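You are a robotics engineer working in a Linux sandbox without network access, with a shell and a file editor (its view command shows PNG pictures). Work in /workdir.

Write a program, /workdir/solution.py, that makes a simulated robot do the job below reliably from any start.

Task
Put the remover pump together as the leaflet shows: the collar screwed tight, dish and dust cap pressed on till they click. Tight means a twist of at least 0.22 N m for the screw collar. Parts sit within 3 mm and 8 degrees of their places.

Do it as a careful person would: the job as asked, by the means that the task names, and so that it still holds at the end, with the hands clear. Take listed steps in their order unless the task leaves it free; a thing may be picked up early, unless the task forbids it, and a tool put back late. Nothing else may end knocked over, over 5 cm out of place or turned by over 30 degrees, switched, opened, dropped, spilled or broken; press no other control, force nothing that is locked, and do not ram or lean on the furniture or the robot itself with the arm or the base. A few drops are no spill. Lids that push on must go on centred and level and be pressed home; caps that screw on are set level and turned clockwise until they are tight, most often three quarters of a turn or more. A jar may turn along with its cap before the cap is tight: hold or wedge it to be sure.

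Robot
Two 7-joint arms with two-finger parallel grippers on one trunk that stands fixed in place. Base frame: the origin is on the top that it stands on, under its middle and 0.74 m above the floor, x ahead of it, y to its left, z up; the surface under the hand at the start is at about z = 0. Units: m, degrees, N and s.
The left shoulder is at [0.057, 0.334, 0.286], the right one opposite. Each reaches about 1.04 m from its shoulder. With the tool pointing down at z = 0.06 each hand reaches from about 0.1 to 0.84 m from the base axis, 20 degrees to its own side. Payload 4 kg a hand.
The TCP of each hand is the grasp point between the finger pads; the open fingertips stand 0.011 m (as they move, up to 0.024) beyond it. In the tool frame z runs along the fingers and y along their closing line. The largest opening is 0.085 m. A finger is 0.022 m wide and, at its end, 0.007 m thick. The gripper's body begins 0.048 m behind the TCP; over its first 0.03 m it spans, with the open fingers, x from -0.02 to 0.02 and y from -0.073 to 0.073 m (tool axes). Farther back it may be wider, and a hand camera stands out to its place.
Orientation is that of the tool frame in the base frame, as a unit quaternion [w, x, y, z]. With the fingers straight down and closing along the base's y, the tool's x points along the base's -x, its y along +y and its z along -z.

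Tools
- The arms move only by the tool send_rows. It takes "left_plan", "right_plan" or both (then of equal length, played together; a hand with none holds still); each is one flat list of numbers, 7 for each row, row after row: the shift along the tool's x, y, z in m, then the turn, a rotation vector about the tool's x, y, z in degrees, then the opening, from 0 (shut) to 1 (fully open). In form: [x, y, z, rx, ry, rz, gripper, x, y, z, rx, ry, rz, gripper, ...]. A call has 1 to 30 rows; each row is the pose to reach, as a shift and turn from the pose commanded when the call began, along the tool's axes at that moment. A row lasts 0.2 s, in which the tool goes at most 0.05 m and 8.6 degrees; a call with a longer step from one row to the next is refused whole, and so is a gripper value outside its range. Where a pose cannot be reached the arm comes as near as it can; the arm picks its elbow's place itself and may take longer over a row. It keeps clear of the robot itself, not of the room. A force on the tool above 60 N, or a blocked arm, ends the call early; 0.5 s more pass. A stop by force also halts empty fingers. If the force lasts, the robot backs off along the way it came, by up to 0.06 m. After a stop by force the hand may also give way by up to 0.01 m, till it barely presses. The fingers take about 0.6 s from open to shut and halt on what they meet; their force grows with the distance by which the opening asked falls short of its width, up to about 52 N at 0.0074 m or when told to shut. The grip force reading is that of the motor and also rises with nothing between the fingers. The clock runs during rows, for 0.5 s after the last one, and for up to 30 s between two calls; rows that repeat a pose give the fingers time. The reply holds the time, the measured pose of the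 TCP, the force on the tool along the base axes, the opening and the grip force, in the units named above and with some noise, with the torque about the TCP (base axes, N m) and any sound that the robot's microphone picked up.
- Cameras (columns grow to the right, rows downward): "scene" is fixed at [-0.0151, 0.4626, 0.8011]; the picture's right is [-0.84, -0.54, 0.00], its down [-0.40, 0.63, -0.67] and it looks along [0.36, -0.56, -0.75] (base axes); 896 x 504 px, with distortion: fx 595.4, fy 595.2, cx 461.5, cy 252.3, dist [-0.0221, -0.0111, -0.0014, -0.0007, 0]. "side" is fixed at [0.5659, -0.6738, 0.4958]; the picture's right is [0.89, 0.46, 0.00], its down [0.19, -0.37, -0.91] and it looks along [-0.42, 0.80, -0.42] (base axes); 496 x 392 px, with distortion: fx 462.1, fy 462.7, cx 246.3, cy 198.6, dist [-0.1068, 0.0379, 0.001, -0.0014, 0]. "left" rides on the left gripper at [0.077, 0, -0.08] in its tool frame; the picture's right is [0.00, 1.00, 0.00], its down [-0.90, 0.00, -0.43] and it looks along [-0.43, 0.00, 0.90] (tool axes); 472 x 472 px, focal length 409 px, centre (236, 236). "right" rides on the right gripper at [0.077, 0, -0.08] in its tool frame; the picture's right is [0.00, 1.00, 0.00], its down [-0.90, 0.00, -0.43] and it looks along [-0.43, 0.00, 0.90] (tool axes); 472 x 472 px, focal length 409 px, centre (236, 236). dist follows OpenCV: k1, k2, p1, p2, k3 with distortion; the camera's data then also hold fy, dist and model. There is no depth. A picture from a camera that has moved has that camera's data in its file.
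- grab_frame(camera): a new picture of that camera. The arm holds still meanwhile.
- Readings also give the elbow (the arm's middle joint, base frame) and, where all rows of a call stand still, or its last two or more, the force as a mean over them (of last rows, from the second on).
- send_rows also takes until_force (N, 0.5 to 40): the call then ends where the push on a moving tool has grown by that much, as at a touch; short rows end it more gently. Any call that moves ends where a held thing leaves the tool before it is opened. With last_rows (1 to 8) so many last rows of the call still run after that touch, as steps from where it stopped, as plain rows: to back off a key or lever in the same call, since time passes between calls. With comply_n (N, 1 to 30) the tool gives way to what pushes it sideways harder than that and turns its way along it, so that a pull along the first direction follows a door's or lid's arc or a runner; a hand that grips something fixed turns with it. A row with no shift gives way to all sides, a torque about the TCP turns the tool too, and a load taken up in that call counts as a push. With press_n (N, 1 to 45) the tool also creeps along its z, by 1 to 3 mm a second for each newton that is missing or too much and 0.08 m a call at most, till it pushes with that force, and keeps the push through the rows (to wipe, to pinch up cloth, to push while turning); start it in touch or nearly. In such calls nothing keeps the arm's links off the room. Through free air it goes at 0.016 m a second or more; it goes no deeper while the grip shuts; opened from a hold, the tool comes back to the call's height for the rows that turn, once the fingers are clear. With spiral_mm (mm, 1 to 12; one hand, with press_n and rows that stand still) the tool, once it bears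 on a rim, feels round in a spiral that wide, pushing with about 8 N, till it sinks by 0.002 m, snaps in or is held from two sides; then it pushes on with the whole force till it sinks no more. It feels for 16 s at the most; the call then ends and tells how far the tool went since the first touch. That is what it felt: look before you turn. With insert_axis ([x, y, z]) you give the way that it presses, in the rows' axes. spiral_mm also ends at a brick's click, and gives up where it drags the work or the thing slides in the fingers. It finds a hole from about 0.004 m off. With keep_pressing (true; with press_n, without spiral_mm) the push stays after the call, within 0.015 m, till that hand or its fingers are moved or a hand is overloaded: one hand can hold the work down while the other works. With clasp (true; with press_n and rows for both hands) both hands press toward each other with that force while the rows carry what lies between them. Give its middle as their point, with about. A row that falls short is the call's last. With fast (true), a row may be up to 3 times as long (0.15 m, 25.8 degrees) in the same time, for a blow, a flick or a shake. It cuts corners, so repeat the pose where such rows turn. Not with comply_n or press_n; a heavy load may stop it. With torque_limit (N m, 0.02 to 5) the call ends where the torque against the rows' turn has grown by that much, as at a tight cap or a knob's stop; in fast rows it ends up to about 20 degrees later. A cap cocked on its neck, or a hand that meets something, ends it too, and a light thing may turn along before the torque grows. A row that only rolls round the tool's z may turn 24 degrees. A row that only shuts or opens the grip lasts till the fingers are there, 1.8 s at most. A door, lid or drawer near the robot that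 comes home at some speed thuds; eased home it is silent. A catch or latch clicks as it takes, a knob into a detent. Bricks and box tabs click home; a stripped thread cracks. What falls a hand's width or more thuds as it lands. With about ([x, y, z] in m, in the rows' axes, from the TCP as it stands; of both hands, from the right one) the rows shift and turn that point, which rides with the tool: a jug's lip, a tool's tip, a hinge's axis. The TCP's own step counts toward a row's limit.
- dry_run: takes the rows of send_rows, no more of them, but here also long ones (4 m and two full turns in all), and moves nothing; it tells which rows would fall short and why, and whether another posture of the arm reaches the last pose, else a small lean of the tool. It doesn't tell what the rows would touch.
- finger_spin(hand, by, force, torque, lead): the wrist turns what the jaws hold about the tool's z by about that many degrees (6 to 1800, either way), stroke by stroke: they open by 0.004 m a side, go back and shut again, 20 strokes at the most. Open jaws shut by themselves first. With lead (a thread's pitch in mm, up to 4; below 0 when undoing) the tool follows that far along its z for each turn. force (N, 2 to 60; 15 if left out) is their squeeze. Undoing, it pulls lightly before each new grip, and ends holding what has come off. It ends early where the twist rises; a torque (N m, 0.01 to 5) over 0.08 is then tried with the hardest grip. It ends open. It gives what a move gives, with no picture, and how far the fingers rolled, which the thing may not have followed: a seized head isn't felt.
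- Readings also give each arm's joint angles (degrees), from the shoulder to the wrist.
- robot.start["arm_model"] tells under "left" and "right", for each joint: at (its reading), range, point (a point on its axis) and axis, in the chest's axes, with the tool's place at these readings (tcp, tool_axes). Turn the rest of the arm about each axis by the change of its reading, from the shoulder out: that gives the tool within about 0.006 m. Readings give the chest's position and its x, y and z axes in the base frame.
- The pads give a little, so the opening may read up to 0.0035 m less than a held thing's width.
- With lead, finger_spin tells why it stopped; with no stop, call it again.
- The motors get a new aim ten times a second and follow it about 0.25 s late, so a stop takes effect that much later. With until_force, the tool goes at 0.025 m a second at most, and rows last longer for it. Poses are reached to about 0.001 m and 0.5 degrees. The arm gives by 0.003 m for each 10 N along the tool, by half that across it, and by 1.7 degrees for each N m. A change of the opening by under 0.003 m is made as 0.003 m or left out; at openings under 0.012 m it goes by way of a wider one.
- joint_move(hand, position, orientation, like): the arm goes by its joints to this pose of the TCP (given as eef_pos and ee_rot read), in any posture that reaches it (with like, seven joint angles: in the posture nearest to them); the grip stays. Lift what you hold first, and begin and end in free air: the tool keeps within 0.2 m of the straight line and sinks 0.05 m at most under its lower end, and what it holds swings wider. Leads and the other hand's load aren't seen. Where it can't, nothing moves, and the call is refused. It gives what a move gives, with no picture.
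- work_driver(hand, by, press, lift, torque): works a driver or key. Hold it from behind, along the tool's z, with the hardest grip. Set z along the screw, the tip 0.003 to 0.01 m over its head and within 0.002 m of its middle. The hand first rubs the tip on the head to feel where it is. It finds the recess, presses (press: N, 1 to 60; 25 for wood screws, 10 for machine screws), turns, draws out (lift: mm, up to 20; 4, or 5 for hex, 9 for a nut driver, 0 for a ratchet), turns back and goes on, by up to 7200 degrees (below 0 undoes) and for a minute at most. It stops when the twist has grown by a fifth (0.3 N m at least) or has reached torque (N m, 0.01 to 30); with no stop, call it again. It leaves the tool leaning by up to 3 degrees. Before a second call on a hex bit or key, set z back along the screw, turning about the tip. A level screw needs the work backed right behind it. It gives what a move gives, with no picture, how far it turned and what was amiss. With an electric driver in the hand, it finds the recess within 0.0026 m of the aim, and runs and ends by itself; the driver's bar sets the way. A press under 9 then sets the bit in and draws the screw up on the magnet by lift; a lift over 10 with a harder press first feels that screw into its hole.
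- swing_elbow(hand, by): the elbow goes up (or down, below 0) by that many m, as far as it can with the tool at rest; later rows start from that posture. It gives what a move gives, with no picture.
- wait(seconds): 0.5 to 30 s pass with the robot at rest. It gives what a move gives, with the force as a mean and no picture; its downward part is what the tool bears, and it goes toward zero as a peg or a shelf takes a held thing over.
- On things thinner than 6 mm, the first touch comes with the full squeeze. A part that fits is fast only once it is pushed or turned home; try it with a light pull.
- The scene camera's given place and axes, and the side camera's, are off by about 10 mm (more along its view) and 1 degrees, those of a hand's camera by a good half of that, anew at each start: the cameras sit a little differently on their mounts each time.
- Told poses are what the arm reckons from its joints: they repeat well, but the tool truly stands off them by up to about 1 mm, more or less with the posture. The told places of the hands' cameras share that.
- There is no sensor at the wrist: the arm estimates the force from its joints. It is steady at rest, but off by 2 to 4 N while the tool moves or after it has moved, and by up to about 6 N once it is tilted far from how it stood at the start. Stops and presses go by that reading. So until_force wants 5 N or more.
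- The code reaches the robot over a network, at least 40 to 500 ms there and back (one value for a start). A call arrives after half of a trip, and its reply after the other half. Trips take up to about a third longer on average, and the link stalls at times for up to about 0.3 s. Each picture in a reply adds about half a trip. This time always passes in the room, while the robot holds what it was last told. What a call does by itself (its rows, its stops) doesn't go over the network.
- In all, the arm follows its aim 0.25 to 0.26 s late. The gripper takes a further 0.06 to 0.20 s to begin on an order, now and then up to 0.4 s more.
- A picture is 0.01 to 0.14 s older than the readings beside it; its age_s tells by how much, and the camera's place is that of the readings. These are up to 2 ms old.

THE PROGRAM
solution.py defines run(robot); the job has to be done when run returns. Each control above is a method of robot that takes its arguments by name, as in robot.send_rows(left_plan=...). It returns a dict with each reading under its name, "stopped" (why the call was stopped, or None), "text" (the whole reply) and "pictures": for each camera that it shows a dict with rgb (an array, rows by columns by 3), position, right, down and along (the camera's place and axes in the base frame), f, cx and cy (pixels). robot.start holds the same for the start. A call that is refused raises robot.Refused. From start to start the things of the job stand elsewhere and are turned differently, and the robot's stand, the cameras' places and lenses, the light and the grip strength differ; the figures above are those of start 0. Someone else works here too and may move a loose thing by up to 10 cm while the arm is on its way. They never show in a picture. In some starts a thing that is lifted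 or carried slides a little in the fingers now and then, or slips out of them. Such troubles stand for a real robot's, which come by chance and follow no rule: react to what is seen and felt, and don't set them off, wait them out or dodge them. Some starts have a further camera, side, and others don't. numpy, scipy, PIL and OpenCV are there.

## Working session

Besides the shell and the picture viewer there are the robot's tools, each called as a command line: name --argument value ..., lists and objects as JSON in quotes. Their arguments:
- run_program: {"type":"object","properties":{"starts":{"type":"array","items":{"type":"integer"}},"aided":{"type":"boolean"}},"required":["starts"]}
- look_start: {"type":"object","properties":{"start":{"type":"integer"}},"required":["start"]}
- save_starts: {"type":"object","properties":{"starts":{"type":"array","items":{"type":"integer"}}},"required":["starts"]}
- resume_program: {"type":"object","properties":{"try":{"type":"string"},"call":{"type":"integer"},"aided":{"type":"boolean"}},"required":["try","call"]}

Start 0 reads:
time: 0.0
left_eef_pos: [0.4018, 0.2239, 0.3577]
left_ee_rot: [0.0, 0.0, 1.0, -0.001]
left_force: [0.0, 0.0, 0.0]
left_moment: [0.0, 0.0, 0.0]
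left_grip_width: 0.0851
left_grip_force: 0.2
left_joint angles: [-40.2, 30.9, -93.1, 89.0, 30.8, 92.4, 128.0]
left_elbow: [0.2131, 0.4752, 0.6499]
right_eef_pos: [0.4871, -0.2415, 0.3125]
right_ee_rot: [0.0, 0.001, 1.0, 0.001]
right_force: [0.0, 0.0, 0.0]
right_moment: [0.0, 0.0, 0.0]
right_grip_width: 0.0851
right_grip_force: 0.1
right_joint angles: [-27.5, 30.4, -64.7, 82.6, 27.3, 84.0, 143.1]
right_elbow: [0.2399, -0.4339, 0.652]
chest position: [-0.0001, 0.0, 0.2858]
chest axes: [[1.0, -0.0004, 0.0], [0.0004, 1.0, 0.0], [0.0, 0.0, 1.0]]
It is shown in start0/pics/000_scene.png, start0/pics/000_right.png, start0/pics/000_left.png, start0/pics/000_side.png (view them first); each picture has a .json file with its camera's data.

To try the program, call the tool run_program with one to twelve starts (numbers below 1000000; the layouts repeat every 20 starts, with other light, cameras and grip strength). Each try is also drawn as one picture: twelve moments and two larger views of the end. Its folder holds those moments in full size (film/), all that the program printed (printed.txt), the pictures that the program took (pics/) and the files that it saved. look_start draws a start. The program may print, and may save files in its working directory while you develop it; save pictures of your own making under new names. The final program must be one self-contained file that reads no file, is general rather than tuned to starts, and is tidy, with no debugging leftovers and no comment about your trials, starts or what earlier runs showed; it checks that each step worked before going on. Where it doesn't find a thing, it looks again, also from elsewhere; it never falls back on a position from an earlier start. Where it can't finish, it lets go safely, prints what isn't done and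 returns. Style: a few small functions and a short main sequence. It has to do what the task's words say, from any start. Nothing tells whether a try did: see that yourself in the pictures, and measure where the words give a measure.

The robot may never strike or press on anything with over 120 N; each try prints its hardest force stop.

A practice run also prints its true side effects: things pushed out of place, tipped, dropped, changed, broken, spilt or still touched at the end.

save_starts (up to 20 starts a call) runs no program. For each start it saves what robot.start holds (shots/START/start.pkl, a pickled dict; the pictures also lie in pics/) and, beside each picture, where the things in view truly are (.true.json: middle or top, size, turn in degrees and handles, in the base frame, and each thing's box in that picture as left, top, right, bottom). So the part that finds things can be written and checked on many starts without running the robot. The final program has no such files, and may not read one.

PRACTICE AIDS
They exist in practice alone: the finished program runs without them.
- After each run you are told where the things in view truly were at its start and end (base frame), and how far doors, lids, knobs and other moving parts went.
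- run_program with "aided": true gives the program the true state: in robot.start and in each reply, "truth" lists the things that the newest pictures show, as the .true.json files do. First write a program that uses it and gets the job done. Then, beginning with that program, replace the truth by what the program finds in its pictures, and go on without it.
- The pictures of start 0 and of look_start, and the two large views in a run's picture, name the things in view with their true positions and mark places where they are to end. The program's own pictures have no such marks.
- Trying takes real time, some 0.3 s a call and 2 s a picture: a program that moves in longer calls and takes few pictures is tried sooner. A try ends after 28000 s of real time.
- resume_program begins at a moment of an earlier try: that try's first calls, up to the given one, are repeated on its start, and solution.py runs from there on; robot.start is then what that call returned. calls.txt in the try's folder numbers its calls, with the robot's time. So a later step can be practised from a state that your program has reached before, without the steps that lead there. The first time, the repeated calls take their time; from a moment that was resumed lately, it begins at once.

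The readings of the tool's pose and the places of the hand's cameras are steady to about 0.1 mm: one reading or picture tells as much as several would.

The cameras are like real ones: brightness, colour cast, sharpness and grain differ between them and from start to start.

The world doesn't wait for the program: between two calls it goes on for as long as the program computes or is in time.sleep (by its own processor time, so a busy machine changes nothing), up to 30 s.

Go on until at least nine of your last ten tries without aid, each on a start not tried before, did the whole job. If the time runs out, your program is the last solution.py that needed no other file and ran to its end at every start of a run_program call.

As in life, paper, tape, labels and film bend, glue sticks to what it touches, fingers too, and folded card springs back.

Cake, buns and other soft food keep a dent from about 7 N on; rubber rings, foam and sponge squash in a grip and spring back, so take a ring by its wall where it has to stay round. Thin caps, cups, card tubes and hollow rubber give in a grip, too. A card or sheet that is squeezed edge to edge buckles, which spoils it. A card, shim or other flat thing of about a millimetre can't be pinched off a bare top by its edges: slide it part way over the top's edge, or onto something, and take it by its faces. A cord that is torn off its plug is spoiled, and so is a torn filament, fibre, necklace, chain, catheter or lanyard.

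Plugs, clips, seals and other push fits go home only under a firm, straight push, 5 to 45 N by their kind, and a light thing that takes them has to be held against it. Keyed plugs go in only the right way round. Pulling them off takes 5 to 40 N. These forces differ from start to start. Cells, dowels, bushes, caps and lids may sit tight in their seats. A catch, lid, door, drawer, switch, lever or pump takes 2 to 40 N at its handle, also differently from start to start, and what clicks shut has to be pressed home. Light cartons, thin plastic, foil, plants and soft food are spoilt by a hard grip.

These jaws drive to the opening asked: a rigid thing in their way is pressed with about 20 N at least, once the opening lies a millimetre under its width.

```bash
cd /workdir; ls -laR . | head -50; cat start0/pics/*.json; nproc; free -g; python3 -c "import cv2, scipy, numpy; print(cv2.__version__, scipy.__version__, numpy.__version__)"; pip list 2>/dev/null
```

```text
.:
total 16
drwxr-xr-x  4 agent agent 4096 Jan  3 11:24 .
drwxr-xr-x 22 root  root  4096 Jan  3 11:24 ..
drwxr-xr-x  2 agent agent 4096 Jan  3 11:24 pics
drwxr-xr-x  3 agent agent 4096 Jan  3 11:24 start0

./pics:
total 8
drwxr-xr-x 2 agent agent 4096 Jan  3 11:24 .
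drwxr-xr-x 4 agent agent 4096 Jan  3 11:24 ..

./start0:
total 12
drwxr-xr-x 3 agent agent 4096 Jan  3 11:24 .
drwxr-xr-x 4 agent agent 4096 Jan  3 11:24 ..
drwxr-xr-x 2 agent agent 4096 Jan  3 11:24 pics

./start0/pics:
total 1528
drwxr-xr-x 2 agent agent   4096 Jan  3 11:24 .
drwxr-xr-x 3 agent agent   4096 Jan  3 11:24 ..
-rw-r--r-- 1 agent agent    197 Jan  1  1970 000_left.json
-rw-r--r-- 1 agent agent 310678 Jan  1  1970 000_left.png
-rw-r--r-- 1 agent agent    196 Jan  1  1970 000_right.json
-rw-r--r-- 1 agent agent 276513 Jan  1  1970 000_right.png
-rw-r--r-- 1 agent agent    281 Jan  1  1970 000_scene.json
-rw-r--r-- 1 agent agent 620311 Jan  1  1970 000_scene.png
-rw-r--r-- 1 agent agent    275 Jan  1  1970 000_side.json
-rw-r--r-- 1 agent agent 327502 Jan  1  1970 000_side.png
{"position": [0.3266, 0.2258, 0.4359], "right": [-0.0019, 1.0, -0.0013], "down": [0.9027, 0.0023, 0.4302], "along": [0.4302, -0.0003, -0.9027], "f": 408.9, "cx": 236.0, "cy": 236.0, "age_s": 0.101}{"position": [0.4092, -0.2414, 0.3912], "right": [0.0003, 1.0, 0.0017], "down": [0.9025, -0.0009, 0.4306], "along": [0.4306, 0.0014, -0.9025], "f": 408.9, "cx": 236.0, "cy": 236.0, "age_s": 0.104}{"position": [-0.0151, 0.4626, 0.8011], "right": [-0.8408, -0.5413, 0.0], "down": [-0.4039, 0.6274, -0.6658], "along": [0.3604, -0.5599, -0.7461], "f": 595.4, "cx": 461.5, "cy": 252.3, "fy": 595.2, "dist": [-0.0221, -0.0111, -0.0014, -0.0007, 0], "model": "radial", "age_s": 0.085}{"position": [0.5659, -0.6738, 0.4958], "right": [0.886, 0.4638, 0.0], "down": [0.1939, -0.3704, -0.9084], "along": [-0.4213, 0.8048, -0.4181], "f": 462.1, "cx": 246.3, "cy": 198.6, "fy": 462.7, "dist": [-0.1068, 0.0379, 0.001, -0.0014, 0], "model": "radial", "age_s": 0.114}2
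               total        used        free      shared  buff/cache   available
Mem:               3           0           3           0           0           3
Swap:              0           0           0
4.12.0 1.16.1 2.3.5
```

View /workdir/start0/pics/000_scene.png

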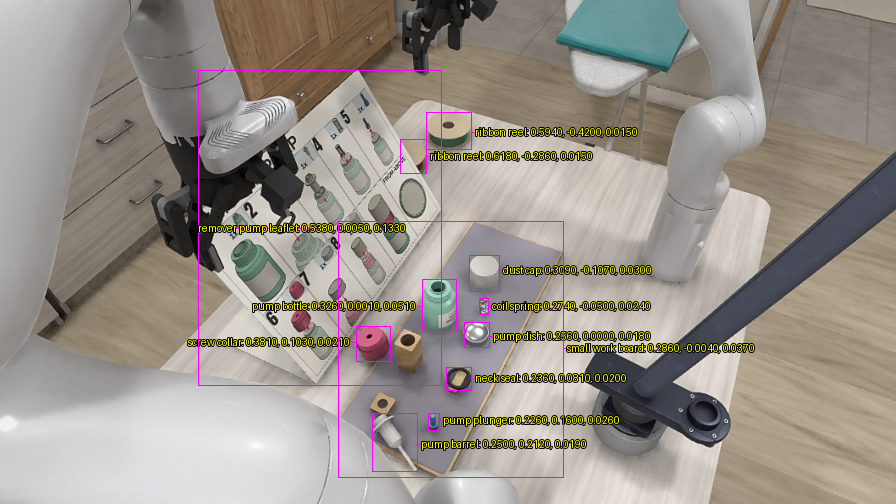

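View /workdir/start0/pics/000_right.png

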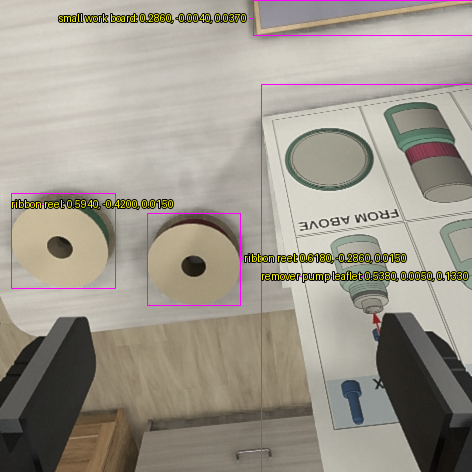

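View /workdir/start0/pics/000_left.png

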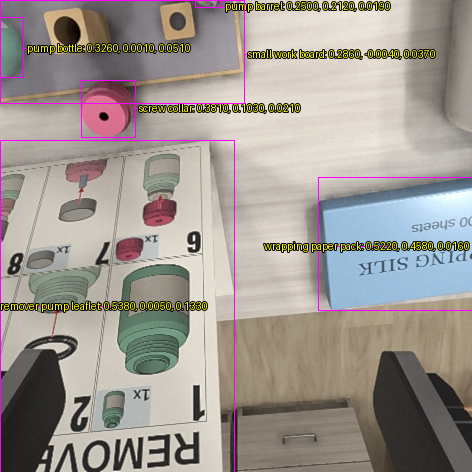

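View /workdir/start0/pics/000_side.png

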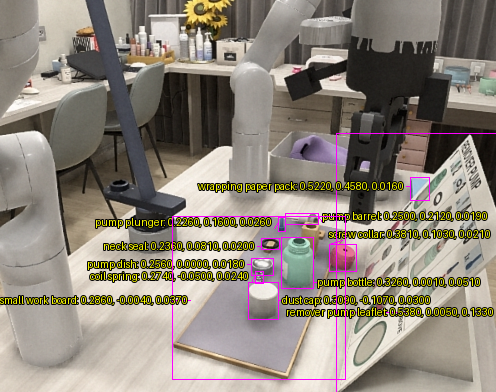

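save_starts --starts '[0,1,2,3,4,5,6,7,8,9,10,11,12,13,14,15,16,17,18,19]'

```text
shots/0: start.pkl, pics/000_scene.true.json, pics/000_right.true.json, pics/000_left.true.json, pics/000_side.true.json
shots/1: start.pkl, pics/000_scene.true.json, pics/000_right.true.json, pics/000_left.true.json, pics/000_side.true.json
shots/2: start.pkl, pics/000_scene.true.json, pics/000_right.true.json, pics/000_left.true.json, pics/000_side.true.json
shots/3: start.pkl, pics/000_scene.true.json, pics/000_right.true.json, pics/000_left.true.json, pics/000_side.true.json
shots/4: start.pkl, pics/000_scene.true.json, pics/000_right.true.json, pics/000_left.true.json, pics/000_side.true.json
shots/5: start.pkl, pics/000_scene.true.json, pics/000_right.true.json, pics/000_left.true.json, pics/000_side.true.json
shots/6: start.pkl, pics/000_scene.true.json, pics/000_right.true.json, pics/000_left.true.json, pics/000_side.true.json
shots/7: start.pkl, pics/000_scene.true.json, pics/000_right.true.json, pics/000_left.true.json, pics/000_side.true.json
shots/8: start.pkl, pics/000_scene.true.json, pics/000_right.true.json, pics/000_left.true.json, pics/000_side.true.json
shots/9: start.pkl, pics/000_scene.true.json, pics/000_right.true.json, pics/000_left.true.json, pics/000_side.true.json
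shots/10: start.pkl, pics/000_scene.true.json, pics/000_right.true.json, pics/000_left.true.json, pics/000_side.true.json
shots/11: start.pkl, pics/000_scene.true.json, pics/000_right.true.json, pics/000_left.true.json, pics/000_side.true.json
shots/12: start.pkl, pics/000_scene.true.json, pics/000_right.true.json, pics/000_left.true.json, pics/000_side.true.json
shots/13: start.pkl, pics/000_scene.true.json, pics/000_right.true.json, pics/000_left.true.json, pics/000_side.true.json
shots/14: start.pkl, pics/000_scene.true.json, pics/000_right.true.json, pics/000_left.true.json, pics/000_side.true.json
shots/15: start.pkl, pics/000_scene.true.json, pics/000_right.true.json, pics/000_left.true.json, pics/000_side.true.json
shots/16: start.pkl, pics/000_scene.true.json, pics/000_right.true.json, pics/000_left.true.json, pics/000_side.true.json
shots/17: start.pkl, pics/000_scene.true.json, pics/000_right.true.json, pics/000_left.true.json, pics/000_side.true.json
shots/18: start.pkl, pics/000_scene.true.json, pics/000_right.true.json, pics/000_left.true.json, pics/000_side.true.json
shots/19: start.pkl, pics/000_scene.true.json, pics/000_right.true.json, pics/000_left.true.json, pics/000_side.true.json
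```

```bash
cd /workdir; ls shots/0 shots/0/pics; cat shots/0/pics/000_scene.true.json; echo; python3 -c "
import pickle
d=pickle.load(open('shots/0/start.pkl','rb'))
for k,v in d.items():
    if k=='pictures':
        for c,p in v.items(): print(c,{a:(b.shape if hasattr(b,'shape') and a=='rgb' else b) for a,b in p.items()})
    else: print(k,v)
"
```

```text
shots/0:
pics
start.pkl

shots/0/pics:
000_left.json
000_left.png
000_left.true.json
000_right.json
000_right.png
000_right.true.json
000_scene.json
000_scene.png
000_scene.true.json
000_side.json
000_side.png
000_side.true.json
{"time_s": 0.0, "things": [{"name": "neck seal", "centre": [0.236, 0.081, 0.02], "size": [0.037, 0.037, 0.004], "yaw": -83.0, "tilt": 0, "foot_top_z": [0.018, 0.022], "box": [446, 367, 471, 390]}, {"name": "pump barrel", "centre": [0.25, 0.212, 0.019], "size": [0.036, 0.036, 0.087], "yaw": 69.0, "tilt": 76, "foot_top_z": [-0.013, 0.051], "box": [372, 413, 417, 471]}, {"name": "coil spring", "centre": [0.274, -0.05, 0.024], "size": [0.014, 0.013, 0.028], "yaw": 60.0, "tilt": 0, "foot_top_z": [0.01, 0.038], "box": [479, 298, 488, 314]}, {"name": "pump plunger", "centre": [0.226, 0.16, 0.026], "size": [0.014, 0.014, 0.032], "yaw": -83.0, "tilt": 0, "foot_top_z": [0.01, 0.042], "box": [428, 413, 439, 430]}, {"name": "screw collar", "centre": [0.381, 0.103, 0.021], "size": [0.047, 0.047, 0.031], "yaw": 92.0, "tilt": 14, "foot_top_z": [0.0, 0.042], "box": [356, 326, 390, 361]}, {"name": "pump dish", "centre": [0.256, 0.0, 0.018], "size": [0.039, 0.039, 0.015], "yaw": 13.0, "tilt": 0, "foot_top_z": [0.01, 0.025], "box": [464, 322, 489, 347]}, {"name": "dust cap", "centre": [0.309, -0.107, 0.03], "size": [0.048, 0.048, 0.04], "yaw": 167.0, "tilt": 0, "foot_top_z": [0.01, 0.05], "box": [469, 255, 499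, 291]}, {"name": "ribbon reel", "centre": [0.618, -0.286, 0.015], "size": [0.096, 0.096, 0.029], "yaw": 7.0, "tilt": 0, "foot_top_z": [0.0, 0.029], "box": [400, 139, 426, 173]}, {"name": "remover pump leaflet", "centre": [0.538, 0.005, 0.133], "size": [0.42, 0.193, 0.265], "yaw": -82.0, "tilt": 0, "foot_top_z": [0.0, 0.265], "box": [198, 70, 441, 385]}, {"name": "ribbon reel", "centre": [0.594, -0.42, 0.015], "size": [0.096, 0.096, 0.029], "yaw": 7.0, "tilt": 0, "foot_top_z": [0.0, 0.029], "box": [426, 112, 471, 149]}, {"name": "pump bottle", "centre": [0.326, 0.001, 0.051], "size": [0.054, 0.054, 0.081], "yaw": -83.0, "tilt": 0, "foot_top_z": [0.01, 0.091], "box": [422, 279, 456, 331]}, {"name": "wrapping paper pack", "centre": [0.522, 0.458, 0.016], "size": [0.26, 0.13, 0.032], "yaw": -80.0, "tilt": 0, "foot_top_z": [0.0, 0.032]}, {"name": "small work board", "centre": [0.286, -0.004, 0.037], "size": [0.46, 0.18, 0.074], "yaw": -83.0, "tilt": 0, "foot_top_z": [0.0, 0.074], "box": [338, 221, 563, 477]}]}
stopped None
text time: 0.0
left_eef_pos: [0.4018, 0.2239, 0.3577]
left_ee_rot: [0.0, 0.0, 1.0, -0.001]
left_force: [0.0, 0.0, 0.0]
left_moment: [0.0, 0.0, 0.0]
left_grip_width: 0.0851
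left_grip_force: 0.2
left_joint angles: [-40.2, 30.9, -93.1, 89.0, 30.8, 92.4, 128.0]
left_elbow: [0.2131, 0.4752, 0.6499]
right_eef_pos: [0.4871, -0.2415, 0.3125]
right_ee_rot: [0.0, 0.001, 1.0, 0.001]
right_force: [0.0, 0.0, 0.0]
right_moment: [0.0, 0.0, 0.0]
right_grip_width: 0.0851
right_grip_force: 0.1
right_joint angles: [-27.5, 30.4, -64.7, 82.6, 27.3, 84.0, 143.1]
right_elbow: [0.2399, -0.4339, 0.652]
chest position: [-0.0001, 0.0, 0.2858]
chest axes: [[1.0, -0.0004, 0.0], [0.0004, 1.0, 0.0], [0.0, 0.0, 1.0]]
time 0.0
left_eef_pos [0.4018, 0.2239, 0.3577]
left_ee_rot [0.0, 0.0, 1.0, -0.001]
left_force [0.0, 0.0, 0.0]
left_moment [0.0, 0.0, 0.0]
left_grip_width 0.0851
left_grip_force 0.2
left_joint angles [-40.2, 30.9, -93.1, 89.0, 30.8, 92.4, 128.0]
left_elbow [0.2131, 0.4752, 0.6499]
right_eef_pos [0.4871, -0.2415, 0.3125]
right_ee_rot [0.0, 0.001, 1.0, 0.001]
right_force [0.0, 0.0, 0.0]
right_moment [0.0, 0.0, 0.0]
right_grip_width 0.0851
right_grip_force 0.1
right_joint angles [-27.5, 30.4, -64.7, 82.6, 27.3, 84.0, 143.1]
right_elbow [0.2399, -0.4339, 0.652]
chest position [-0.0001, 0.0, 0.2858]
chest axes [[1.0, -0.0004, 0.0], [0.0004, 1.0, 0.0], [0.0, 0.0, 1.0]]
scene {'position': array([-0.0151,  0.4626,  0.8011]), 'right': array([-0.8408, -0.5413,  0.    ]), 'down': array([-0.4039,  0.6274, -0.6658]), 'along': array([ 0.3604, -0.5599, -0.7461]), 'f': 595.4, 'cx': 461.5, 'cy': 252.3, 'fy': 595.2, 'dist': array([-0.0221, -0.0111, -0.0014, -0.0007,  0.    ]), 'model': 'radial', 'age_s': 0.085, 'rgb': (504, 896, 3)}
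right {'position': array([ 0.4092, -0.2414,  0.3912]), 'right': array([3.0e-04, 1.0e+00, 1.7e-03]), 'down': array([ 9.025e-01, -9.000e-04,  4.306e-01]), 'along': array([ 0.4306,  0.0014, -0.9025]), 'f': 408.9, 'cx': 236.0, 'cy': 236.0, 'age_s': 0.104, 'rgb': (472, 472, 3)}
left {'position': array([0.3266, 0.2258, 0.4359]), 'right': array([-0.0019,  1.    , -0.0013]), 'down': array([0.9027, 0.0023, 0.4302]), 'along': array([ 4.302e-01, -3.000e-04, -9.027e-01]), 'f': 408.9, 'cx': 236.0, 'cy': 236.0, 'age_s': 0.101, 'rgb': (472, 472, 3)}
side {'position': array([ 0.5659, -0.6738,  0.4958]), 'right': array([0.886 , 0.4638, 0.    ]), 'down': array([ 0.1939, -0.3704, -0.9084]), 'along': array([-0.4213,  0.8048, -0.4181]), 'f': 462.1, 'cx': 246.3, 'cy': 198.6, 'fy': 462.7, 'dist': array([-0.1068,  0.0379,  0.001 , -0.0014,  0.    ]), 'model': 'radial', 'age_s': 0.114, 'rgb': (392, 496, 3)}
arm_model {'left': {'at': [-40.24, 30.86, -93.13, 88.97, 30.79, 92.42, 128.04], 'range': [[-175.0, 175.0], [-126.0, 126.0], [-175.0, 175.0], [2.0, 145.0], [-175.0, 175.0], [-117.0, 117.0], [-175.0, 175.0]], 'point': [[0.06, 0.33, -0.1283], [0.0565, 0.3341, 0.0], [0.1348, 0.4087, 0.1806], [0.2127, 0.4751, 0.3645], [0.3368, 0.308, 0.3768], [0.4019, 0.2246, 0.3814], [0.4018, 0.2242, 0.214]], 'axis': [[0.0, 0.0, -1.0], [-0.646, 0.7633, 0.0], [0.3915, 0.3314, 0.8585], [0.6895, 0.5122, -0.5121], [0.6163, -0.7863, 0.0434], [0.7871, 0.6169, -0.0009], [0.0, -0.0015, -1.0]], 'slides': [False, False, False, False, False, False, False], 'tcp': [0.4018, 0.224, 0.0719], 'tool_axes': [[-1.0, -0.0008, 0.0], [-0.0008, 1.0, -0.0015], [0.0, -0.0015, -1.0]]}, 'right': {'at': [-27.54, 30.37, -64.72, 82.65, 27.32, 83.97, 143.08], 'range': [[-175.0, 175.0], [-126.0, 126.0], [-175.0, 175.0], [2.0, 145.0], [-175.0, 175.0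], [-117.0, 117.0], [-175.0, 175.0]], 'point': [[0.06, -0.33, -0.1283], [0.0575, -0.3348, 0.0], [0.1489, -0.3896, 0.1815], [0.2401, -0.4341, 0.366], [0.4028, -0.3051, 0.3473], [0.487, -0.2418, 0.3363], [0.487, -0.2414, 0.1688]], 'axis': [[0.0, 0.0, 1.0], [0.4623, 0.8867, 0.0], [-0.4483, 0.2338, -0.8628], [-0.4943, 0.7394, 0.4572], [-0.796, -0.5963, 0.1037], [-0.5995, 0.8004, 0.0008], [-0.0006, -0.0015, 1.0]], 'slides': [False, False, False, False, False, False, False], 'tcp': [0.4871, -0.2412, 0.0268], 'tool_axes': [[-1.0, 0.0015, -0.0006], [0.0015, 1.0, 0.0015], [0.0006, 0.0015, -1.0]]}}
```

```bash
cd /workdir; python3 -c "
import json,glob,pickle,os
for s in range(20):
    T={}
    for f in glob.glob(f'shots/{s}/pics/*.true.json'):
        for t in json.load(open(f))['things']:
            T[(t['name'],tuple(t['centre']))]=t
    d=pickle.load(open(f'shots/{s}/start.pkl','rb'))
    print('==',s,list(d['pictures']),d['left_eef_pos'],d['right_eef_pos'],d['pictures']['scene']['position'],d['chest position'])
    for k in sorted(T):
        t=T[k]; print('   ',t['name'].ljust(24),t['centre'],t['size'],t['yaw'],t['tilt'],t['foot_top_z'],[x for x in t if x not in ('name','centre','size','yaw','tilt','foot_top_z','box')])
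"
```

```text
== 0 ['scene', 'right', 'left', 'side'] [0.4018, 0.2239, 0.3577] [0.4871, -0.2415, 0.3125] [-0.0151  0.4626  0.8011] [-0.0001, 0.0, 0.2858]
    coil spring              [0.274, -0.05, 0.024] [0.014, 0.013, 0.028] 60.0 0 [0.01, 0.038] []
    dust cap                 [0.309, -0.107, 0.03] [0.048, 0.048, 0.04] 167.0 0 [0.01, 0.05] []
    neck seal                [0.236, 0.081, 0.02] [0.037, 0.037, 0.004] -83.0 0 [0.018, 0.022] []
    pump barrel              [0.25, 0.212, 0.019] [0.036, 0.036, 0.087] 69.0 76 [-0.013, 0.051] []
    pump bottle              [0.326, 0.001, 0.051] [0.054, 0.054, 0.081] -83.0 0 [0.01, 0.091] []
    pump dish                [0.256, 0.0, 0.018] [0.039, 0.039, 0.015] 13.0 0 [0.01, 0.025] []
    pump plunger             [0.226, 0.16, 0.026] [0.014, 0.014, 0.032] -83.0 0 [0.01, 0.042] []
    remover pump leaflet     [0.538, 0.005, 0.133] [0.42, 0.193, 0.265] -82.0 0 [0.0, 0.265] []
    ribbon reel              [0.594, -0.42, 0.015] [0.096, 0.096, 0.029] 7.0 0 [0.0, 0.029] []
    ribbon reel              [0.618, -0.286, 0.015] [0.096, 0.096, 0.029] 7.0 0 [0.0, 0.029] []
    screw collar             [0.381, 0.103, 0.021] [0.047, 0.047, 0.031] 92.0 14 [0.0, 0.042] []
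    small work board         [0.286, -0.004, 0.037] [0.46, 0.18, 0.074] -83.0 0 [0.0, 0.074] []
    wrapping paper pack      [0.522, 0.458, 0.016] [0.26, 0.13, 0.032] -80.0 0 [0.0, 0.032] []
== 1 ['scene', 'right', 'left', 'side'] [0.495, 0.2948, 0.2864] [0.3729, -0.0476, 0.3908] [-0.1614 -0.4001  0.5757] [0.0001, 0.0002, 0.2858]
    coil spring              [0.297, 0.127, 0.024] [0.014, 0.013, 0.028] -141.0 0 [0.01, 0.038] []
    dust cap                 [0.328, -0.04, 0.03] [0.048, 0.048, 0.04] -23.0 0 [0.01, 0.05] []
    neck seal                [0.243, 0.163, 0.02] [0.037, 0.037, 0.004] -84.0 0 [0.018, 0.022] []
    pump barrel              [0.405, 0.122, 0.015] [0.036, 0.036, 0.087] 47.0 85 [-0.011, 0.04] []
    pump bottle              [0.332, 0.082, 0.051] [0.054, 0.054, 0.081] -84.0 0 [0.01, 0.091] []
    pump dish                [0.259, -0.016, 0.018] [0.039, 0.039, 0.015] -84.0 0 [0.01, 0.025] []
    pump plunger             [0.27, 0.345, 0.016] [0.014, 0.014, 0.032] 125.0 0 [0.0, 0.032] []
    remover pump leaflet     [0.56, 0.106, 0.133] [0.42, 0.193, 0.265] -84.0 0 [0.0, 0.265] []
    screw collar             [0.412, -0.034, 0.02] [0.047, 0.047, 0.031] -146.0 14 [-0.002, 0.043] []
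    small work board         [0.292, 0.078, 0.037] [0.46, 0.18, 0.074] -84.0 0 [0.0, 0.074] []
    wrapping paper pack      [0.536, 0.535, 0.016] [0.26, 0.13, 0.032] -81.0 0 [0.0, 0.032] []
== 2 ['scene', 'right', 'left', 'side'] [0.3356, 0.1699, 0.3891] [0.4418, -0.1261, 0.2985] [-0.1217 -0.3348  0.7528] [-0.0001, 0.0, 0.2858]
    coil spring              [0.304, 0.158, 0.024] [0.014, 0.013, 0.028] -167.0 0 [0.01, 0.038] []
    dust cap                 [0.333, -0.159, 0.03] [0.048, 0.048, 0.04] 48.0 0 [0.01, 0.05] []
    neck seal                [0.277, 0.102, 0.02] [0.037, 0.037, 0.004] -90.0 0 [0.018, 0.022] []
    pump barrel              [0.439, 0.015, 0.011] [0.036, 0.036, 0.087] -146.0 78 [-0.018, 0.04] []
    pump bottle              [0.358, 0.012, 0.051] [0.054, 0.054, 0.081] -90.0 0 [0.01, 0.091] []
    pump dish                [0.276, -0.078, 0.018] [0.039, 0.039, 0.015] -90.0 0 [0.01, 0.025] []
    pump plunger             [0.299, 0.236, 0.026] [0.014, 0.014, 0.032] -6.0 0 [0.01, 0.042] []
    remover pump leaflet     [0.579, 0.006, 0.133] [0.42, 0.193, 0.265] -91.0 0 [0.0, 0.265] []
    ribbon reel              [0.576, -0.436, 0.015] [0.096, 0.096, 0.029] 0.0 0 [0.0, 0.029] []
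    ribbon reel              [0.615, -0.306, 0.015] [0.096, 0.096, 0.029] 0.0 0 [0.0, 0.029] []
    screw collar             [0.433, 0.137, 0.015] [0.047, 0.047, 0.031] -6.0 0 [0.0, 0.031] []
    small work board         [0.318, 0.012, 0.037] [0.46, 0.18, 0.074] -90.0 0 [0.0, 0.074] []
== 3 ['scene', 'right', 'left', 'side'] [0.3836, 0.2544, 0.3037] [0.3686, -0.0751, 0.3427] [-0.2508  0.4503  0.6909] [0.0001, 0.0001, 0.286]
    coil spring              [0.277, 0.112, 0.024] [0.014, 0.013, 0.028] 43.0 0 [0.01, 0.038] []
    dust cap                 [0.31, -0.064, 0.03] [0.048, 0.048, 0.04] -70.0 0 [0.01, 0.05] []
    neck seal                [0.257, 0.152, 0.02] [0.037, 0.037, 0.004] -84.0 0 [0.018, 0.022] []
    pump barrel              [0.402, -0.085, 0.021] [0.036, 0.036, 0.087] 14.0 78 [-0.005, 0.048] []
    pump bottle              [0.346, 0.071, 0.051] [0.054, 0.054, 0.081] -84.0 0 [0.01, 0.091] []
    pump dish                [0.286, 0.007, 0.018] [0.039, 0.039, 0.015] -111.0 0 [0.01, 0.025] []
    pump plunger             [0.378, 0.326, 0.016] [0.014, 0.014, 0.032] 50.0 0 [0.0, 0.032] []
    remover pump leaflet     [0.569, 0.071, 0.133] [0.42, 0.193, 0.265] -83.0 0 [0.0, 0.265] []
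    ribbon reel              [0.634, -0.22, 0.015] [0.096, 0.096, 0.029] 6.0 0 [0.0, 0.029] []
    screw collar             [0.433, -0.017, 0.015] [0.047, 0.047, 0.031] 54.0 0 [0.0, 0.031] []
    small work board         [0.306, 0.067, 0.037] [0.46, 0.18, 0.074] -84.0 0 [0.0, 0.074] []
    wrapping paper pack      [0.548, 0.525, 0.016] [0.26, 0.13, 0.032] -81.0 0 [0.0, 0.032] []
== 4 ['scene', 'right', 'left', 'side'] [0.4331, 0.1548, 0.2961] [0.5043, -0.2012, 0.2821] [-0.0439  0.3842  0.7336] [-0.0001, -0.0001, 0.2858]
    coil spring              [0.431, -0.006, 0.014] [0.014, 0.013, 0.028] -41.0 0 [0.0, 0.028] []
    dust cap                 [0.446, -0.097, 0.02] [0.048, 0.048, 0.04] 161.0 0 [0.0, 0.04] []
    neck seal                [0.284, 0.041, 0.02] [0.037, 0.037, 0.004] -92.0 0 [0.018, 0.022] []
    pump barrel              [0.377, -0.207, 0.021] [0.036, 0.036, 0.087] -24.0 78 [-0.01, 0.052] []
    pump bottle              [0.361, -0.052, 0.051] [0.054, 0.054, 0.081] -92.0 0 [0.01, 0.091] []
    pump dish                [0.29, -0.041, 0.018] [0.039, 0.039, 0.015] 64.0 0 [0.01, 0.025] []
    pump plunger             [0.287, -0.168, 0.026] [0.014, 0.014, 0.032] -94.0 0 [0.01, 0.042] []Traceback (most recent call last):
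  File "<string>", line 11, in <module>
    t=T[k]; print('   ',t['name'].ljust(24),t['centre'],t['size'],t['yaw'],t['tilt'],t['foot_top_z'],[x for x in t if x not in ('name','centre','size','yaw','tilt','foot_top_z','box')])
                                                        ~^^^^^^^^
KeyError: 'size'
```

```bash
cd /workdir; mkdir -p v; python3 -c "
import cv2,numpy as np
for k in range(0,20,4):
    ims=[cv2.imread(f'shots/{s}/pics/000_scene.png') for s in range(k,k+4)]
    print([i.shape for i in ims])
    ims=[cv2.resize(i,(896,504)) for i in ims]
    cv2.imwrite(f'v/sc{k}.png',np.vstack([np.hstack(ims[:2]),np.hstack(ims[2:])]))
"
```

```text
[(504, 896, 3), (504, 896, 3), (504, 896, 3), (504, 896, 3)]
[(504, 896, 3), (504, 896, 3), (504, 896, 3), (504, 896, 3)]
[(504, 896, 3), (504, 896, 3), (504, 896, 3), (504, 896, 3)]
[(504, 896, 3), (504, 896, 3), (504, 896, 3), (504, 896, 3)]
[(504, 896, 3), (504, 896, 3), (504, 896, 3), (504, 896, 3)]
```

```bash
cd /workdir; python3 -c "
import json,glob,pickle,os
for s in range(4,20):
    T={}
    for f in glob.glob(f'shots/{s}/pics/*.true.json'):
        for t in json.load(open(f))['things']:
            if 'size' not in t: print(t); continue
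            T[(t['name'],tuple(t['centre']))]=t
    d=pickle.load(open(f'shots/{s}/start.pkl','rb'))
    print('==',s,len(d['pictures']),d['left_eef_pos'],d['right_eef_pos'],d['pictures']['scene']['position'])
    for k in sorted(T):
        t=T[k]
        if t['name'] in('ribbon reel','wrapping paper pack'): continue
        print('   ',t['name'][-8:].ljust(8),*t['centre'],'|',*[int(x*1000) for x in t['size']],'|',int(t['yaw']),t['tilt'])
"
```

```text
{'name': 'purple shorts', 'centre': [0.322, 0.498, 0.038], 'corners': [[0.448, 0.577, 0.007], [0.218, 0.556, 0.005], [0.245, 0.408, 0.038], [0.471, 0.457, 0.006]], 'top_z': 0.119, 'own_corners': [[0.31, 0.453, 0.005], [0.441, 0.459, 0.005], [0.442, 0.563, 0.01], [0.295, 0.593, 0.006]], 'lies_open': 0.18, 'neck': [0.398, 0.517, 0.005], 'box': [188, 189, 211, 199]}
{'name': 'purple shorts', 'centre': [0.322, 0.498, 0.038], 'corners': [[0.448, 0.577, 0.007], [0.218, 0.556, 0.005], [0.245, 0.408, 0.038], [0.471, 0.457, 0.006]], 'top_z': 0.119, 'own_corners': [[0.31, 0.453, 0.005], [0.441, 0.459, 0.005], [0.442, 0.563, 0.01], [0.295, 0.593, 0.006]], 'lies_open': 0.18, 'neck': [0.398, 0.517, 0.005]}
{'name': 'purple shorts', 'centre': [0.322, 0.498, 0.038], 'corners': [[0.448, 0.577, 0.007], [0.218, 0.556, 0.005], [0.245, 0.408, 0.038], [0.471, 0.457, 0.006]], 'top_z': 0.119, 'own_corners': [[0.31, 0.453, 0.005], [0.441, 0.459, 0.005], [0.442, 0.563, 0.01], [0.295, 0.593, 0.006]], 'lies_open': 0.18, 'neck': [0.398, 0.517, 0.005]}
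{'name': 'purple shorts', 'centre': [0.322, 0.498, 0.038], 'corners': [[0.448, 0.577, 0.007], [0.218, 0.556, 0.005], [0.245, 0.408, 0.038], [0.471, 0.457, 0.006]], 'top_z': 0.119, 'own_corners': [[0.31, 0.453, 0.005], [0.441, 0.459, 0.005], [0.442, 0.563, 0.01], [0.295, 0.593, 0.006]], 'lies_open': 0.18, 'neck': [0.398, 0.517, 0.005]}
== 4 4 [0.4331, 0.1548, 0.2961] [0.5043, -0.2012, 0.2821] [-0.0439  0.3842  0.7336]
    l spring 0.431 -0.006 0.014 | 14 13 28 | -41 0
    dust cap 0.446 -0.097 0.02 | 48 48 40 | 161 0
    eck seal 0.284 0.041 0.02 | 37 37 4 | -92 0
    p barrel 0.377 -0.207 0.021 | 36 36 87 | -24 78
    p bottle 0.361 -0.052 0.051 | 54 54 81 | -92 0
    ump dish 0.29 -0.041 0.018 | 39 39 15 | 64 0
     plunger 0.287 -0.168 0.026 | 14 14 32 | -94 0
     leaflet 0.591 -0.058 0.133 | 420 193 265 | -92 0
    w collar 0.366 0.085 0.025 | 47 47 31 | 101 0
    rk board 0.321 -0.05 0.037 | 460 180 74 | -92 0
== 5 4 [0.3518, 0.1335, 0.3715] [0.4133, -0.2012, 0.3432] [-0.292  -0.4837  1.0963]
    l spring 0.354 0.07 0.014 | 14 13 28 | 99 0
    dust cap 0.259 -0.209 0.03 | 48 48 40 | 148 0
    eck seal 0.202 0.08 0.02 | 37 37 4 | -93 0
    p barrel 0.249 0.175 0.024 | 36 36 87 | -105 83
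    p bottle 0.277 -0.015 0.051 | 54 54 81 | -93 0
    ump dish 0.186 -0.202 0.018 | 39 39 15 | -70 0
     plunger 0.325 0.248 0.016 | 14 14 32 | 72 0
     leaflet 0.494 0.001 0.133 | 420 193 265 | -95 0
    w collar 0.217 -0.107 0.025 | 47 47 31 | 51 0
    rk board 0.237 -0.012 0.037 | 460 180 74 | -93 0
== 6 4 [0.3345, 0.1713, 0.3872] [0.4351, -0.1501, 0.3302] [-0.0042 -0.3522  0.82  ]
    l spring 0.347 0.029 0.006 | 14 13 28 | -97 90
    dust cap 0.215 -0.173 0.03 | 48 48 40 | -118 0
    eck seal 0.214 0.128 0.02 | 37 37 4 | -97 0
    p barrel 0.379 0.064 0.011 | 36 36 87 | -111 79
    p bottle 0.282 0.029 0.051 | 54 54 81 | -97 0
    ump dish 0.19 -0.05 0.018 | 39 39 15 | -97 0
     plunger 0.24 0.246 0.026 | 14 14 32 | 104 0
     leaflet 0.51 0.002 0.133 | 420 193 265 | -97 0
    w collar 0.375 0.139 0.015 | 47 47 31 | -138 0
    rk board 0.243 0.034 0.037 | 460 180 74 | -97 0
== 7 4 [0.4031, 0.2211, 0.3258] [0.434, -0.1515, 0.3305] [-0.1529 -0.3303  0.8165]
    l spring 0.356 0.136 0.024 | 14 13 28 | -123 0
    dust cap 0.271 -0.163 0.03 | 48 48 40 | -104 0
    eck seal 0.232 0.141 0.02 | 37 37 4 | -89 0
    p barrel 0.395 0.228 0.015 | 36 36 87 | 60 85
    p bottle 0.313 0.052 0.051 | 54 54 81 | -89 0
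    ump dish 0.24 0.025 0.018 | 39 39 15 | 29 0
     plunger 0.235 0.079 0.026 | 14 14 32 | 78 0
     leaflet 0.543 0.055 0.133 | 420 193 265 | -89 0
    w collar 0.353 -0.029 0.025 | 47 47 31 | 39 0
    rk board 0.273 0.051 0.037 | 460 180 74 | -89 0
== 8 4 [0.384, 0.2542, 0.3717] [0.3652, -0.0911, 0.3834] [-0.2769 -0.4177  0.6232]
    l spring 0.281 0.197 0.024 | 14 13 28 | 40 0
    dust cap 0.201 -0.082 0.03 | 48 48 40 | -118 0
    eck seal 0.197 0.15 0.02 | 37 37 4 | -96 0
    p barrel 0.278 0.266 0.02 | 36 36 87 | -69 78
    p bottle 0.267 0.052 0.051 | 54 54 81 | -96 0
    ump dish 0.212 -0.195 0.008 | 39 39 15 | 2 0
     plunger 0.226 0.315 0.006 | 14 14 32 | -174 98
     leaflet 0.457 0.016 0.133 | 420 193 265 | -99 0
    w collar 0.249 -0.015 0.025 | 47 47 31 | 171 0
    rk board 0.227 0.056 0.037 | 460 180 74 | -96 0
== 9 4 [0.5406, 0.0523, 0.2995] [0.5172, -0.4412, 0.281] [-0.0211  0.3079  0.898 ]
    l spring 0.401 -0.022 0.014 | 14 13 28 | -75 0
    dust cap 0.252 -0.18 0.03 | 48 48 40 | 146 0
    eck seal 0.233 0.039 0.02 | 37 37 4 | -89 0
    p barrel 0.343 0.126 0.021 | 36 36 87 | 3 78
    p bottle 0.314 -0.05 0.051 | 54 54 81 | -89 0
    ump dish 0.272 -0.296 0.012 | 39 39 15 | -110 16
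     plunger 0.262 0.211 0.016 | 14 14 32 | 55 0
     leaflet 0.544 -0.048 0.133 | 420 193 265 | -89 0
    w collar 0.395 -0.164 0.015 | 47 47 31 | -141 0
    rk board 0.274 -0.05 0.037 | 460 180 74 | -89 0
== 10 4 [0.4516, 0.0862, 0.3436] [0.338, -0.3114, 0.3812] [ 0.9679 -0.6135  0.8266]
    l spring 0.382 -0.179 0.014 | 14 13 28 | 11 0
    dust cap 0.379 -0.121 0.02 | 48 48 40 | -80 0
    eck seal 0.211 0.048 0.02 | 37 37 4 | -91 0
    p barrel 0.34 0.114 0.019 | 36 36 87 | 94 92
    p bottle 0.29 -0.044 0.051 | 54 54 81 | -91 0
    ump dish 0.329 -0.277 0.015 | 39 39 15 | -64 27
     plunger 0.213 0.128 0.026 | 14 14 32 | -91 0
     leaflet 0.52 -0.047 0.133 | 420 193 265 | -91 0
    w collar 0.289 -0.139 0.025 | 47 47 31 | -91 0
    rk board 0.25 -0.043 0.037 | 460 180 74 | -91 0
== 11 4 [0.3219, 0.1952, 0.3867] [0.3687, -0.0751, 0.3463] [0.0342 0.7753 0.5858]
    l spring 0.297 0.16 0.024 | 14 13 28 | -119 0
    dust cap 0.292 -0.112 0.03 | 48 48 40 | -119 0
    eck seal 0.233 0.181 0.02 | 37 37 4 | -88 0
    p barrel 0.398 0.291 0.011 | 36 36 87 | -15 78
    p bottle 0.316 0.094 0.051 | 54 54 81 | -88 0
    ump dish 0.234 0.027 0.018 | 39 39 15 | 82 0
     plunger 0.344 0.32 0.026 | 14 14 32 | -100 0
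     leaflet 0.546 0.101 0.133 | 420 193 265 | -88 0
    w collar 0.382 -0.023 0.021 | 47 47 31 | 134 16
    rk board 0.276 0.092 0.037 | 460 180 74 | -88 0
== 12 4 [0.4518, 0.0847, 0.3386] [0.3669, -0.2768, 0.3676] [ 0.7834 -0.3353  0.657 ]
    l spring 0.291 0.054 0.024 | 14 13 28 | 152 0
    dust cap 0.385 -0.21 0.02 | 48 48 40 | -15 0
    eck seal 0.246 0.009 0.02 | 37 37 4 | -96 0
    p barrel 0.377 -0.006 0.016 | 36 36 87 | 106 86
    p bottle 0.316 -0.089 0.051 | 54 54 81 | -96 0
    ump dish 0.242 -0.06 0.018 | 39 39 15 | -167 0
     plunger 0.261 0.16 0.016 | 14 14 32 | -170 0
     leaflet 0.545 -0.123 0.133 | 420 193 265 | -96 0
    w collar 0.325 -0.166 0.025 | 47 47 31 | 83 0
    rk board 0.276 -0.085 0.037 | 460 180 74 | -96 0
== 13 4 [0.5395, 0.0662, 0.3268] [0.3671, -0.2769, 0.3508] [-0.5118 -0.748   1.3594]
    l spring 0.202 -0.026 0.024 | 14 13 28 | 18 0
    dust cap 0.207 -0.164 0.03 | 48 48 40 | -162 0
    eck seal 0.183 0.057 0.02 | 37 37 4 | -96 0
    p barrel 0.289 0.026 0.019 | 36 36 87 | -59 76
    p bottle 0.254 -0.04 0.051 | 54 54 81 | -96 0
    ump dish 0.225 -0.3 0.008 | 39 39 15 | -2 0
     plunger 0.21 0.221 0.016 | 14 14 32 | -134 0
     leaflet 0.462 -0.06 0.133 | 420 193 265 | -101 0
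    w collar 0.299 -0.132 0.024 | 47 47 31 | 151 23
    rk board 0.214 -0.036 0.037 | 460 180 74 | -96 0
== 14 4 [0.4259, 0.1718, 0.3583] [0.4357, -0.1467, 0.3093] [-0.1491 -0.3116  0.7917]
    l spring 0.369 0.205 0.024 | 14 13 28 | 166 0
    dust cap 0.347 -0.159 0.03 | 48 48 40 | -170 0
    eck seal 0.241 0.093 0.02 | 37 37 4 | -91 0
    p barrel 0.406 0.161 0.011 | 36 36 87 | 12 78
    p bottle 0.319 0.001 0.051 | 54 54 81 | -91 0
    ump dish 0.302 -0.224 0.018 | 39 39 15 | 166 0
     plunger 0.278 0.269 0.016 | 14 14 32 | 33 0
     leaflet 0.549 -0.004 0.133 | 420 193 265 | -91 0
    w collar 0.397 -0.003 0.015 | 47 47 31 | 102 0
    rk board 0.279 0.002 0.037 | 460 180 74 | -91 0
== 15 4 [0.4037, 0.2202, 0.3546] [0.428, -0.1685, 0.3693] [ 0.7694 -0.0899  0.7898]
    l spring 0.326 -0.027 0.024 | 14 13 28 | 59 0
    dust cap 0.289 -0.13 0.03 | 48 48 40 | 4 0
    eck seal 0.284 0.163 0.02 | 37 37 4 | -92 0
    p barrel 0.418 0.241 0.015 | 36 36 87 | 123 86
    p bottle 0.361 0.071 0.051 | 54 54 81 | -92 0
    ump dish 0.351 -0.191 0.008 | 39 39 15 | 111 0
     plunger 0.346 0.297 0.026 | 14 14 32 | -108 0
     leaflet 0.59 0.064 0.133 | 420 193 265 | -92 0
    w collar 0.434 0.034 0.015 | 47 47 31 | 35 0
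    rk board 0.321 0.072 0.037 | 460 180 74 | -92 0
== 16 4 [0.4303, 0.162, 0.3644] [0.4788, -0.2561, 0.3267] [-0.0576 -0.398   0.8523]
    l spring 0.283 0.008 0.024 | 14 13 28 | 13 0
    dust cap 0.297 -0.177 0.03 | 48 48 40 | 95 0
    eck seal 0.251 0.131 0.02 | 37 37 4 | -88 0
    p barrel 0.387 -0.142 0.019 | 36 36 87 | -31 76
    p bottle 0.334 0.044 0.051 | 54 54 81 | -88 0
    ump dish 0.256 -0.049 0.018 | 39 39 15 | -88 0
     plunger 0.279 0.307 0.016 | 14 14 32 | -84 0
     leaflet 0.554 0.106 0.133 | 420 193 265 | -86 0
    w collar 0.396 -0.022 0.022 | 47 47 31 | 111 18
    rk board 0.294 0.043 0.037 | 460 180 74 | -88 0
== 17 4 [0.4297, 0.1648, 0.3224] [0.4916, -0.2318, 0.2876] [ 0.3496 -0.6305  0.6918]
    l spring 0.335 0.094 0.007 | 14 13 28 | -99 90
    dust cap 0.262 -0.199 0.03 | 48 48 40 | 37 0
    eck seal 0.188 0.067 0.02 | 37 37 4 | -95 0
    p barrel 0.341 0.001 0.011 | 36 36 87 | 148 79
    p bottle 0.261 -0.03 0.051 | 54 54 81 | -95 0
    ump dish 0.165 -0.296 0.008 | 39 39 15 | 81 0
     plunger 0.275 0.237 0.006 | 14 14 32 | 37 98
     leaflet 0.49 -0.048 0.133 | 420 193 265 | -95 0
    w collar 0.288 -0.115 0.025 | 47 47 31 | -30 0
    rk board 0.221 -0.026 0.037 | 460 180 74 | -95 0
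== 18 4 [0.4132, 0.2017, 0.3135] [0.4897, -0.2375, 0.3201] [-0.1014 -0.4487  0.6994]
    l spring 0.384 -0.092 0.024 | 14 13 28 | 68 0
    dust cap 0.317 -0.142 0.03 | 48 48 40 | -50 0
    eck seal 0.32 0.154 0.02 | 37 37 4 | -96 0
    p barrel 0.477 -0.026 0.011 | 36 36 87 | -4 78
    p bottle 0.39 0.057 0.051 | 54 54 81 | -96 0
    ump dish 0.3 -0.025 0.018 | 39 39 15 | -96 0
     plunger 0.457 0.276 0.026 | 14 14 32 | -93 0
     leaflet 0.619 0.033 0.133 | 420 193 265 | -96 0
    w collar 0.387 -0.025 0.025 | 47 47 31 | 41 0
    rk board 0.351 0.061 0.037 | 460 180 74 | -96 0
== 19 4 [0.4736, 0.2665, 0.3604] [0.4331, -0.1559, 0.3347] [-0.0882  0.4321  0.8128]
    l spring 0.399 0.036 0.014 | 14 13 28 | 47 0
    dust cap 0.403 -0.063 0.02 | 48 48 40 | -41 0
    eck seal 0.228 0.158 0.02 | 37 37 4 | -85 0
    p barrel 0.342 0.27 0.02 | 36 36 87 | 66 94
    p bottle 0.316 0.076 0.051 | 54 54 81 | -85 0
    ump dish 0.25 0.065 0.018 | 39 39 15 | 176 0
     plunger 0.229 0.203 0.026 | 14 14 32 | 44 0
     leaflet 0.544 0.098 0.133 | 420 193 265 | -85 0
    w collar 0.315 -0.138 0.025 | 47 47 31 | 106 0
    rk board 0.276 0.072 0.037 | 460 180 74 | -85 0
```

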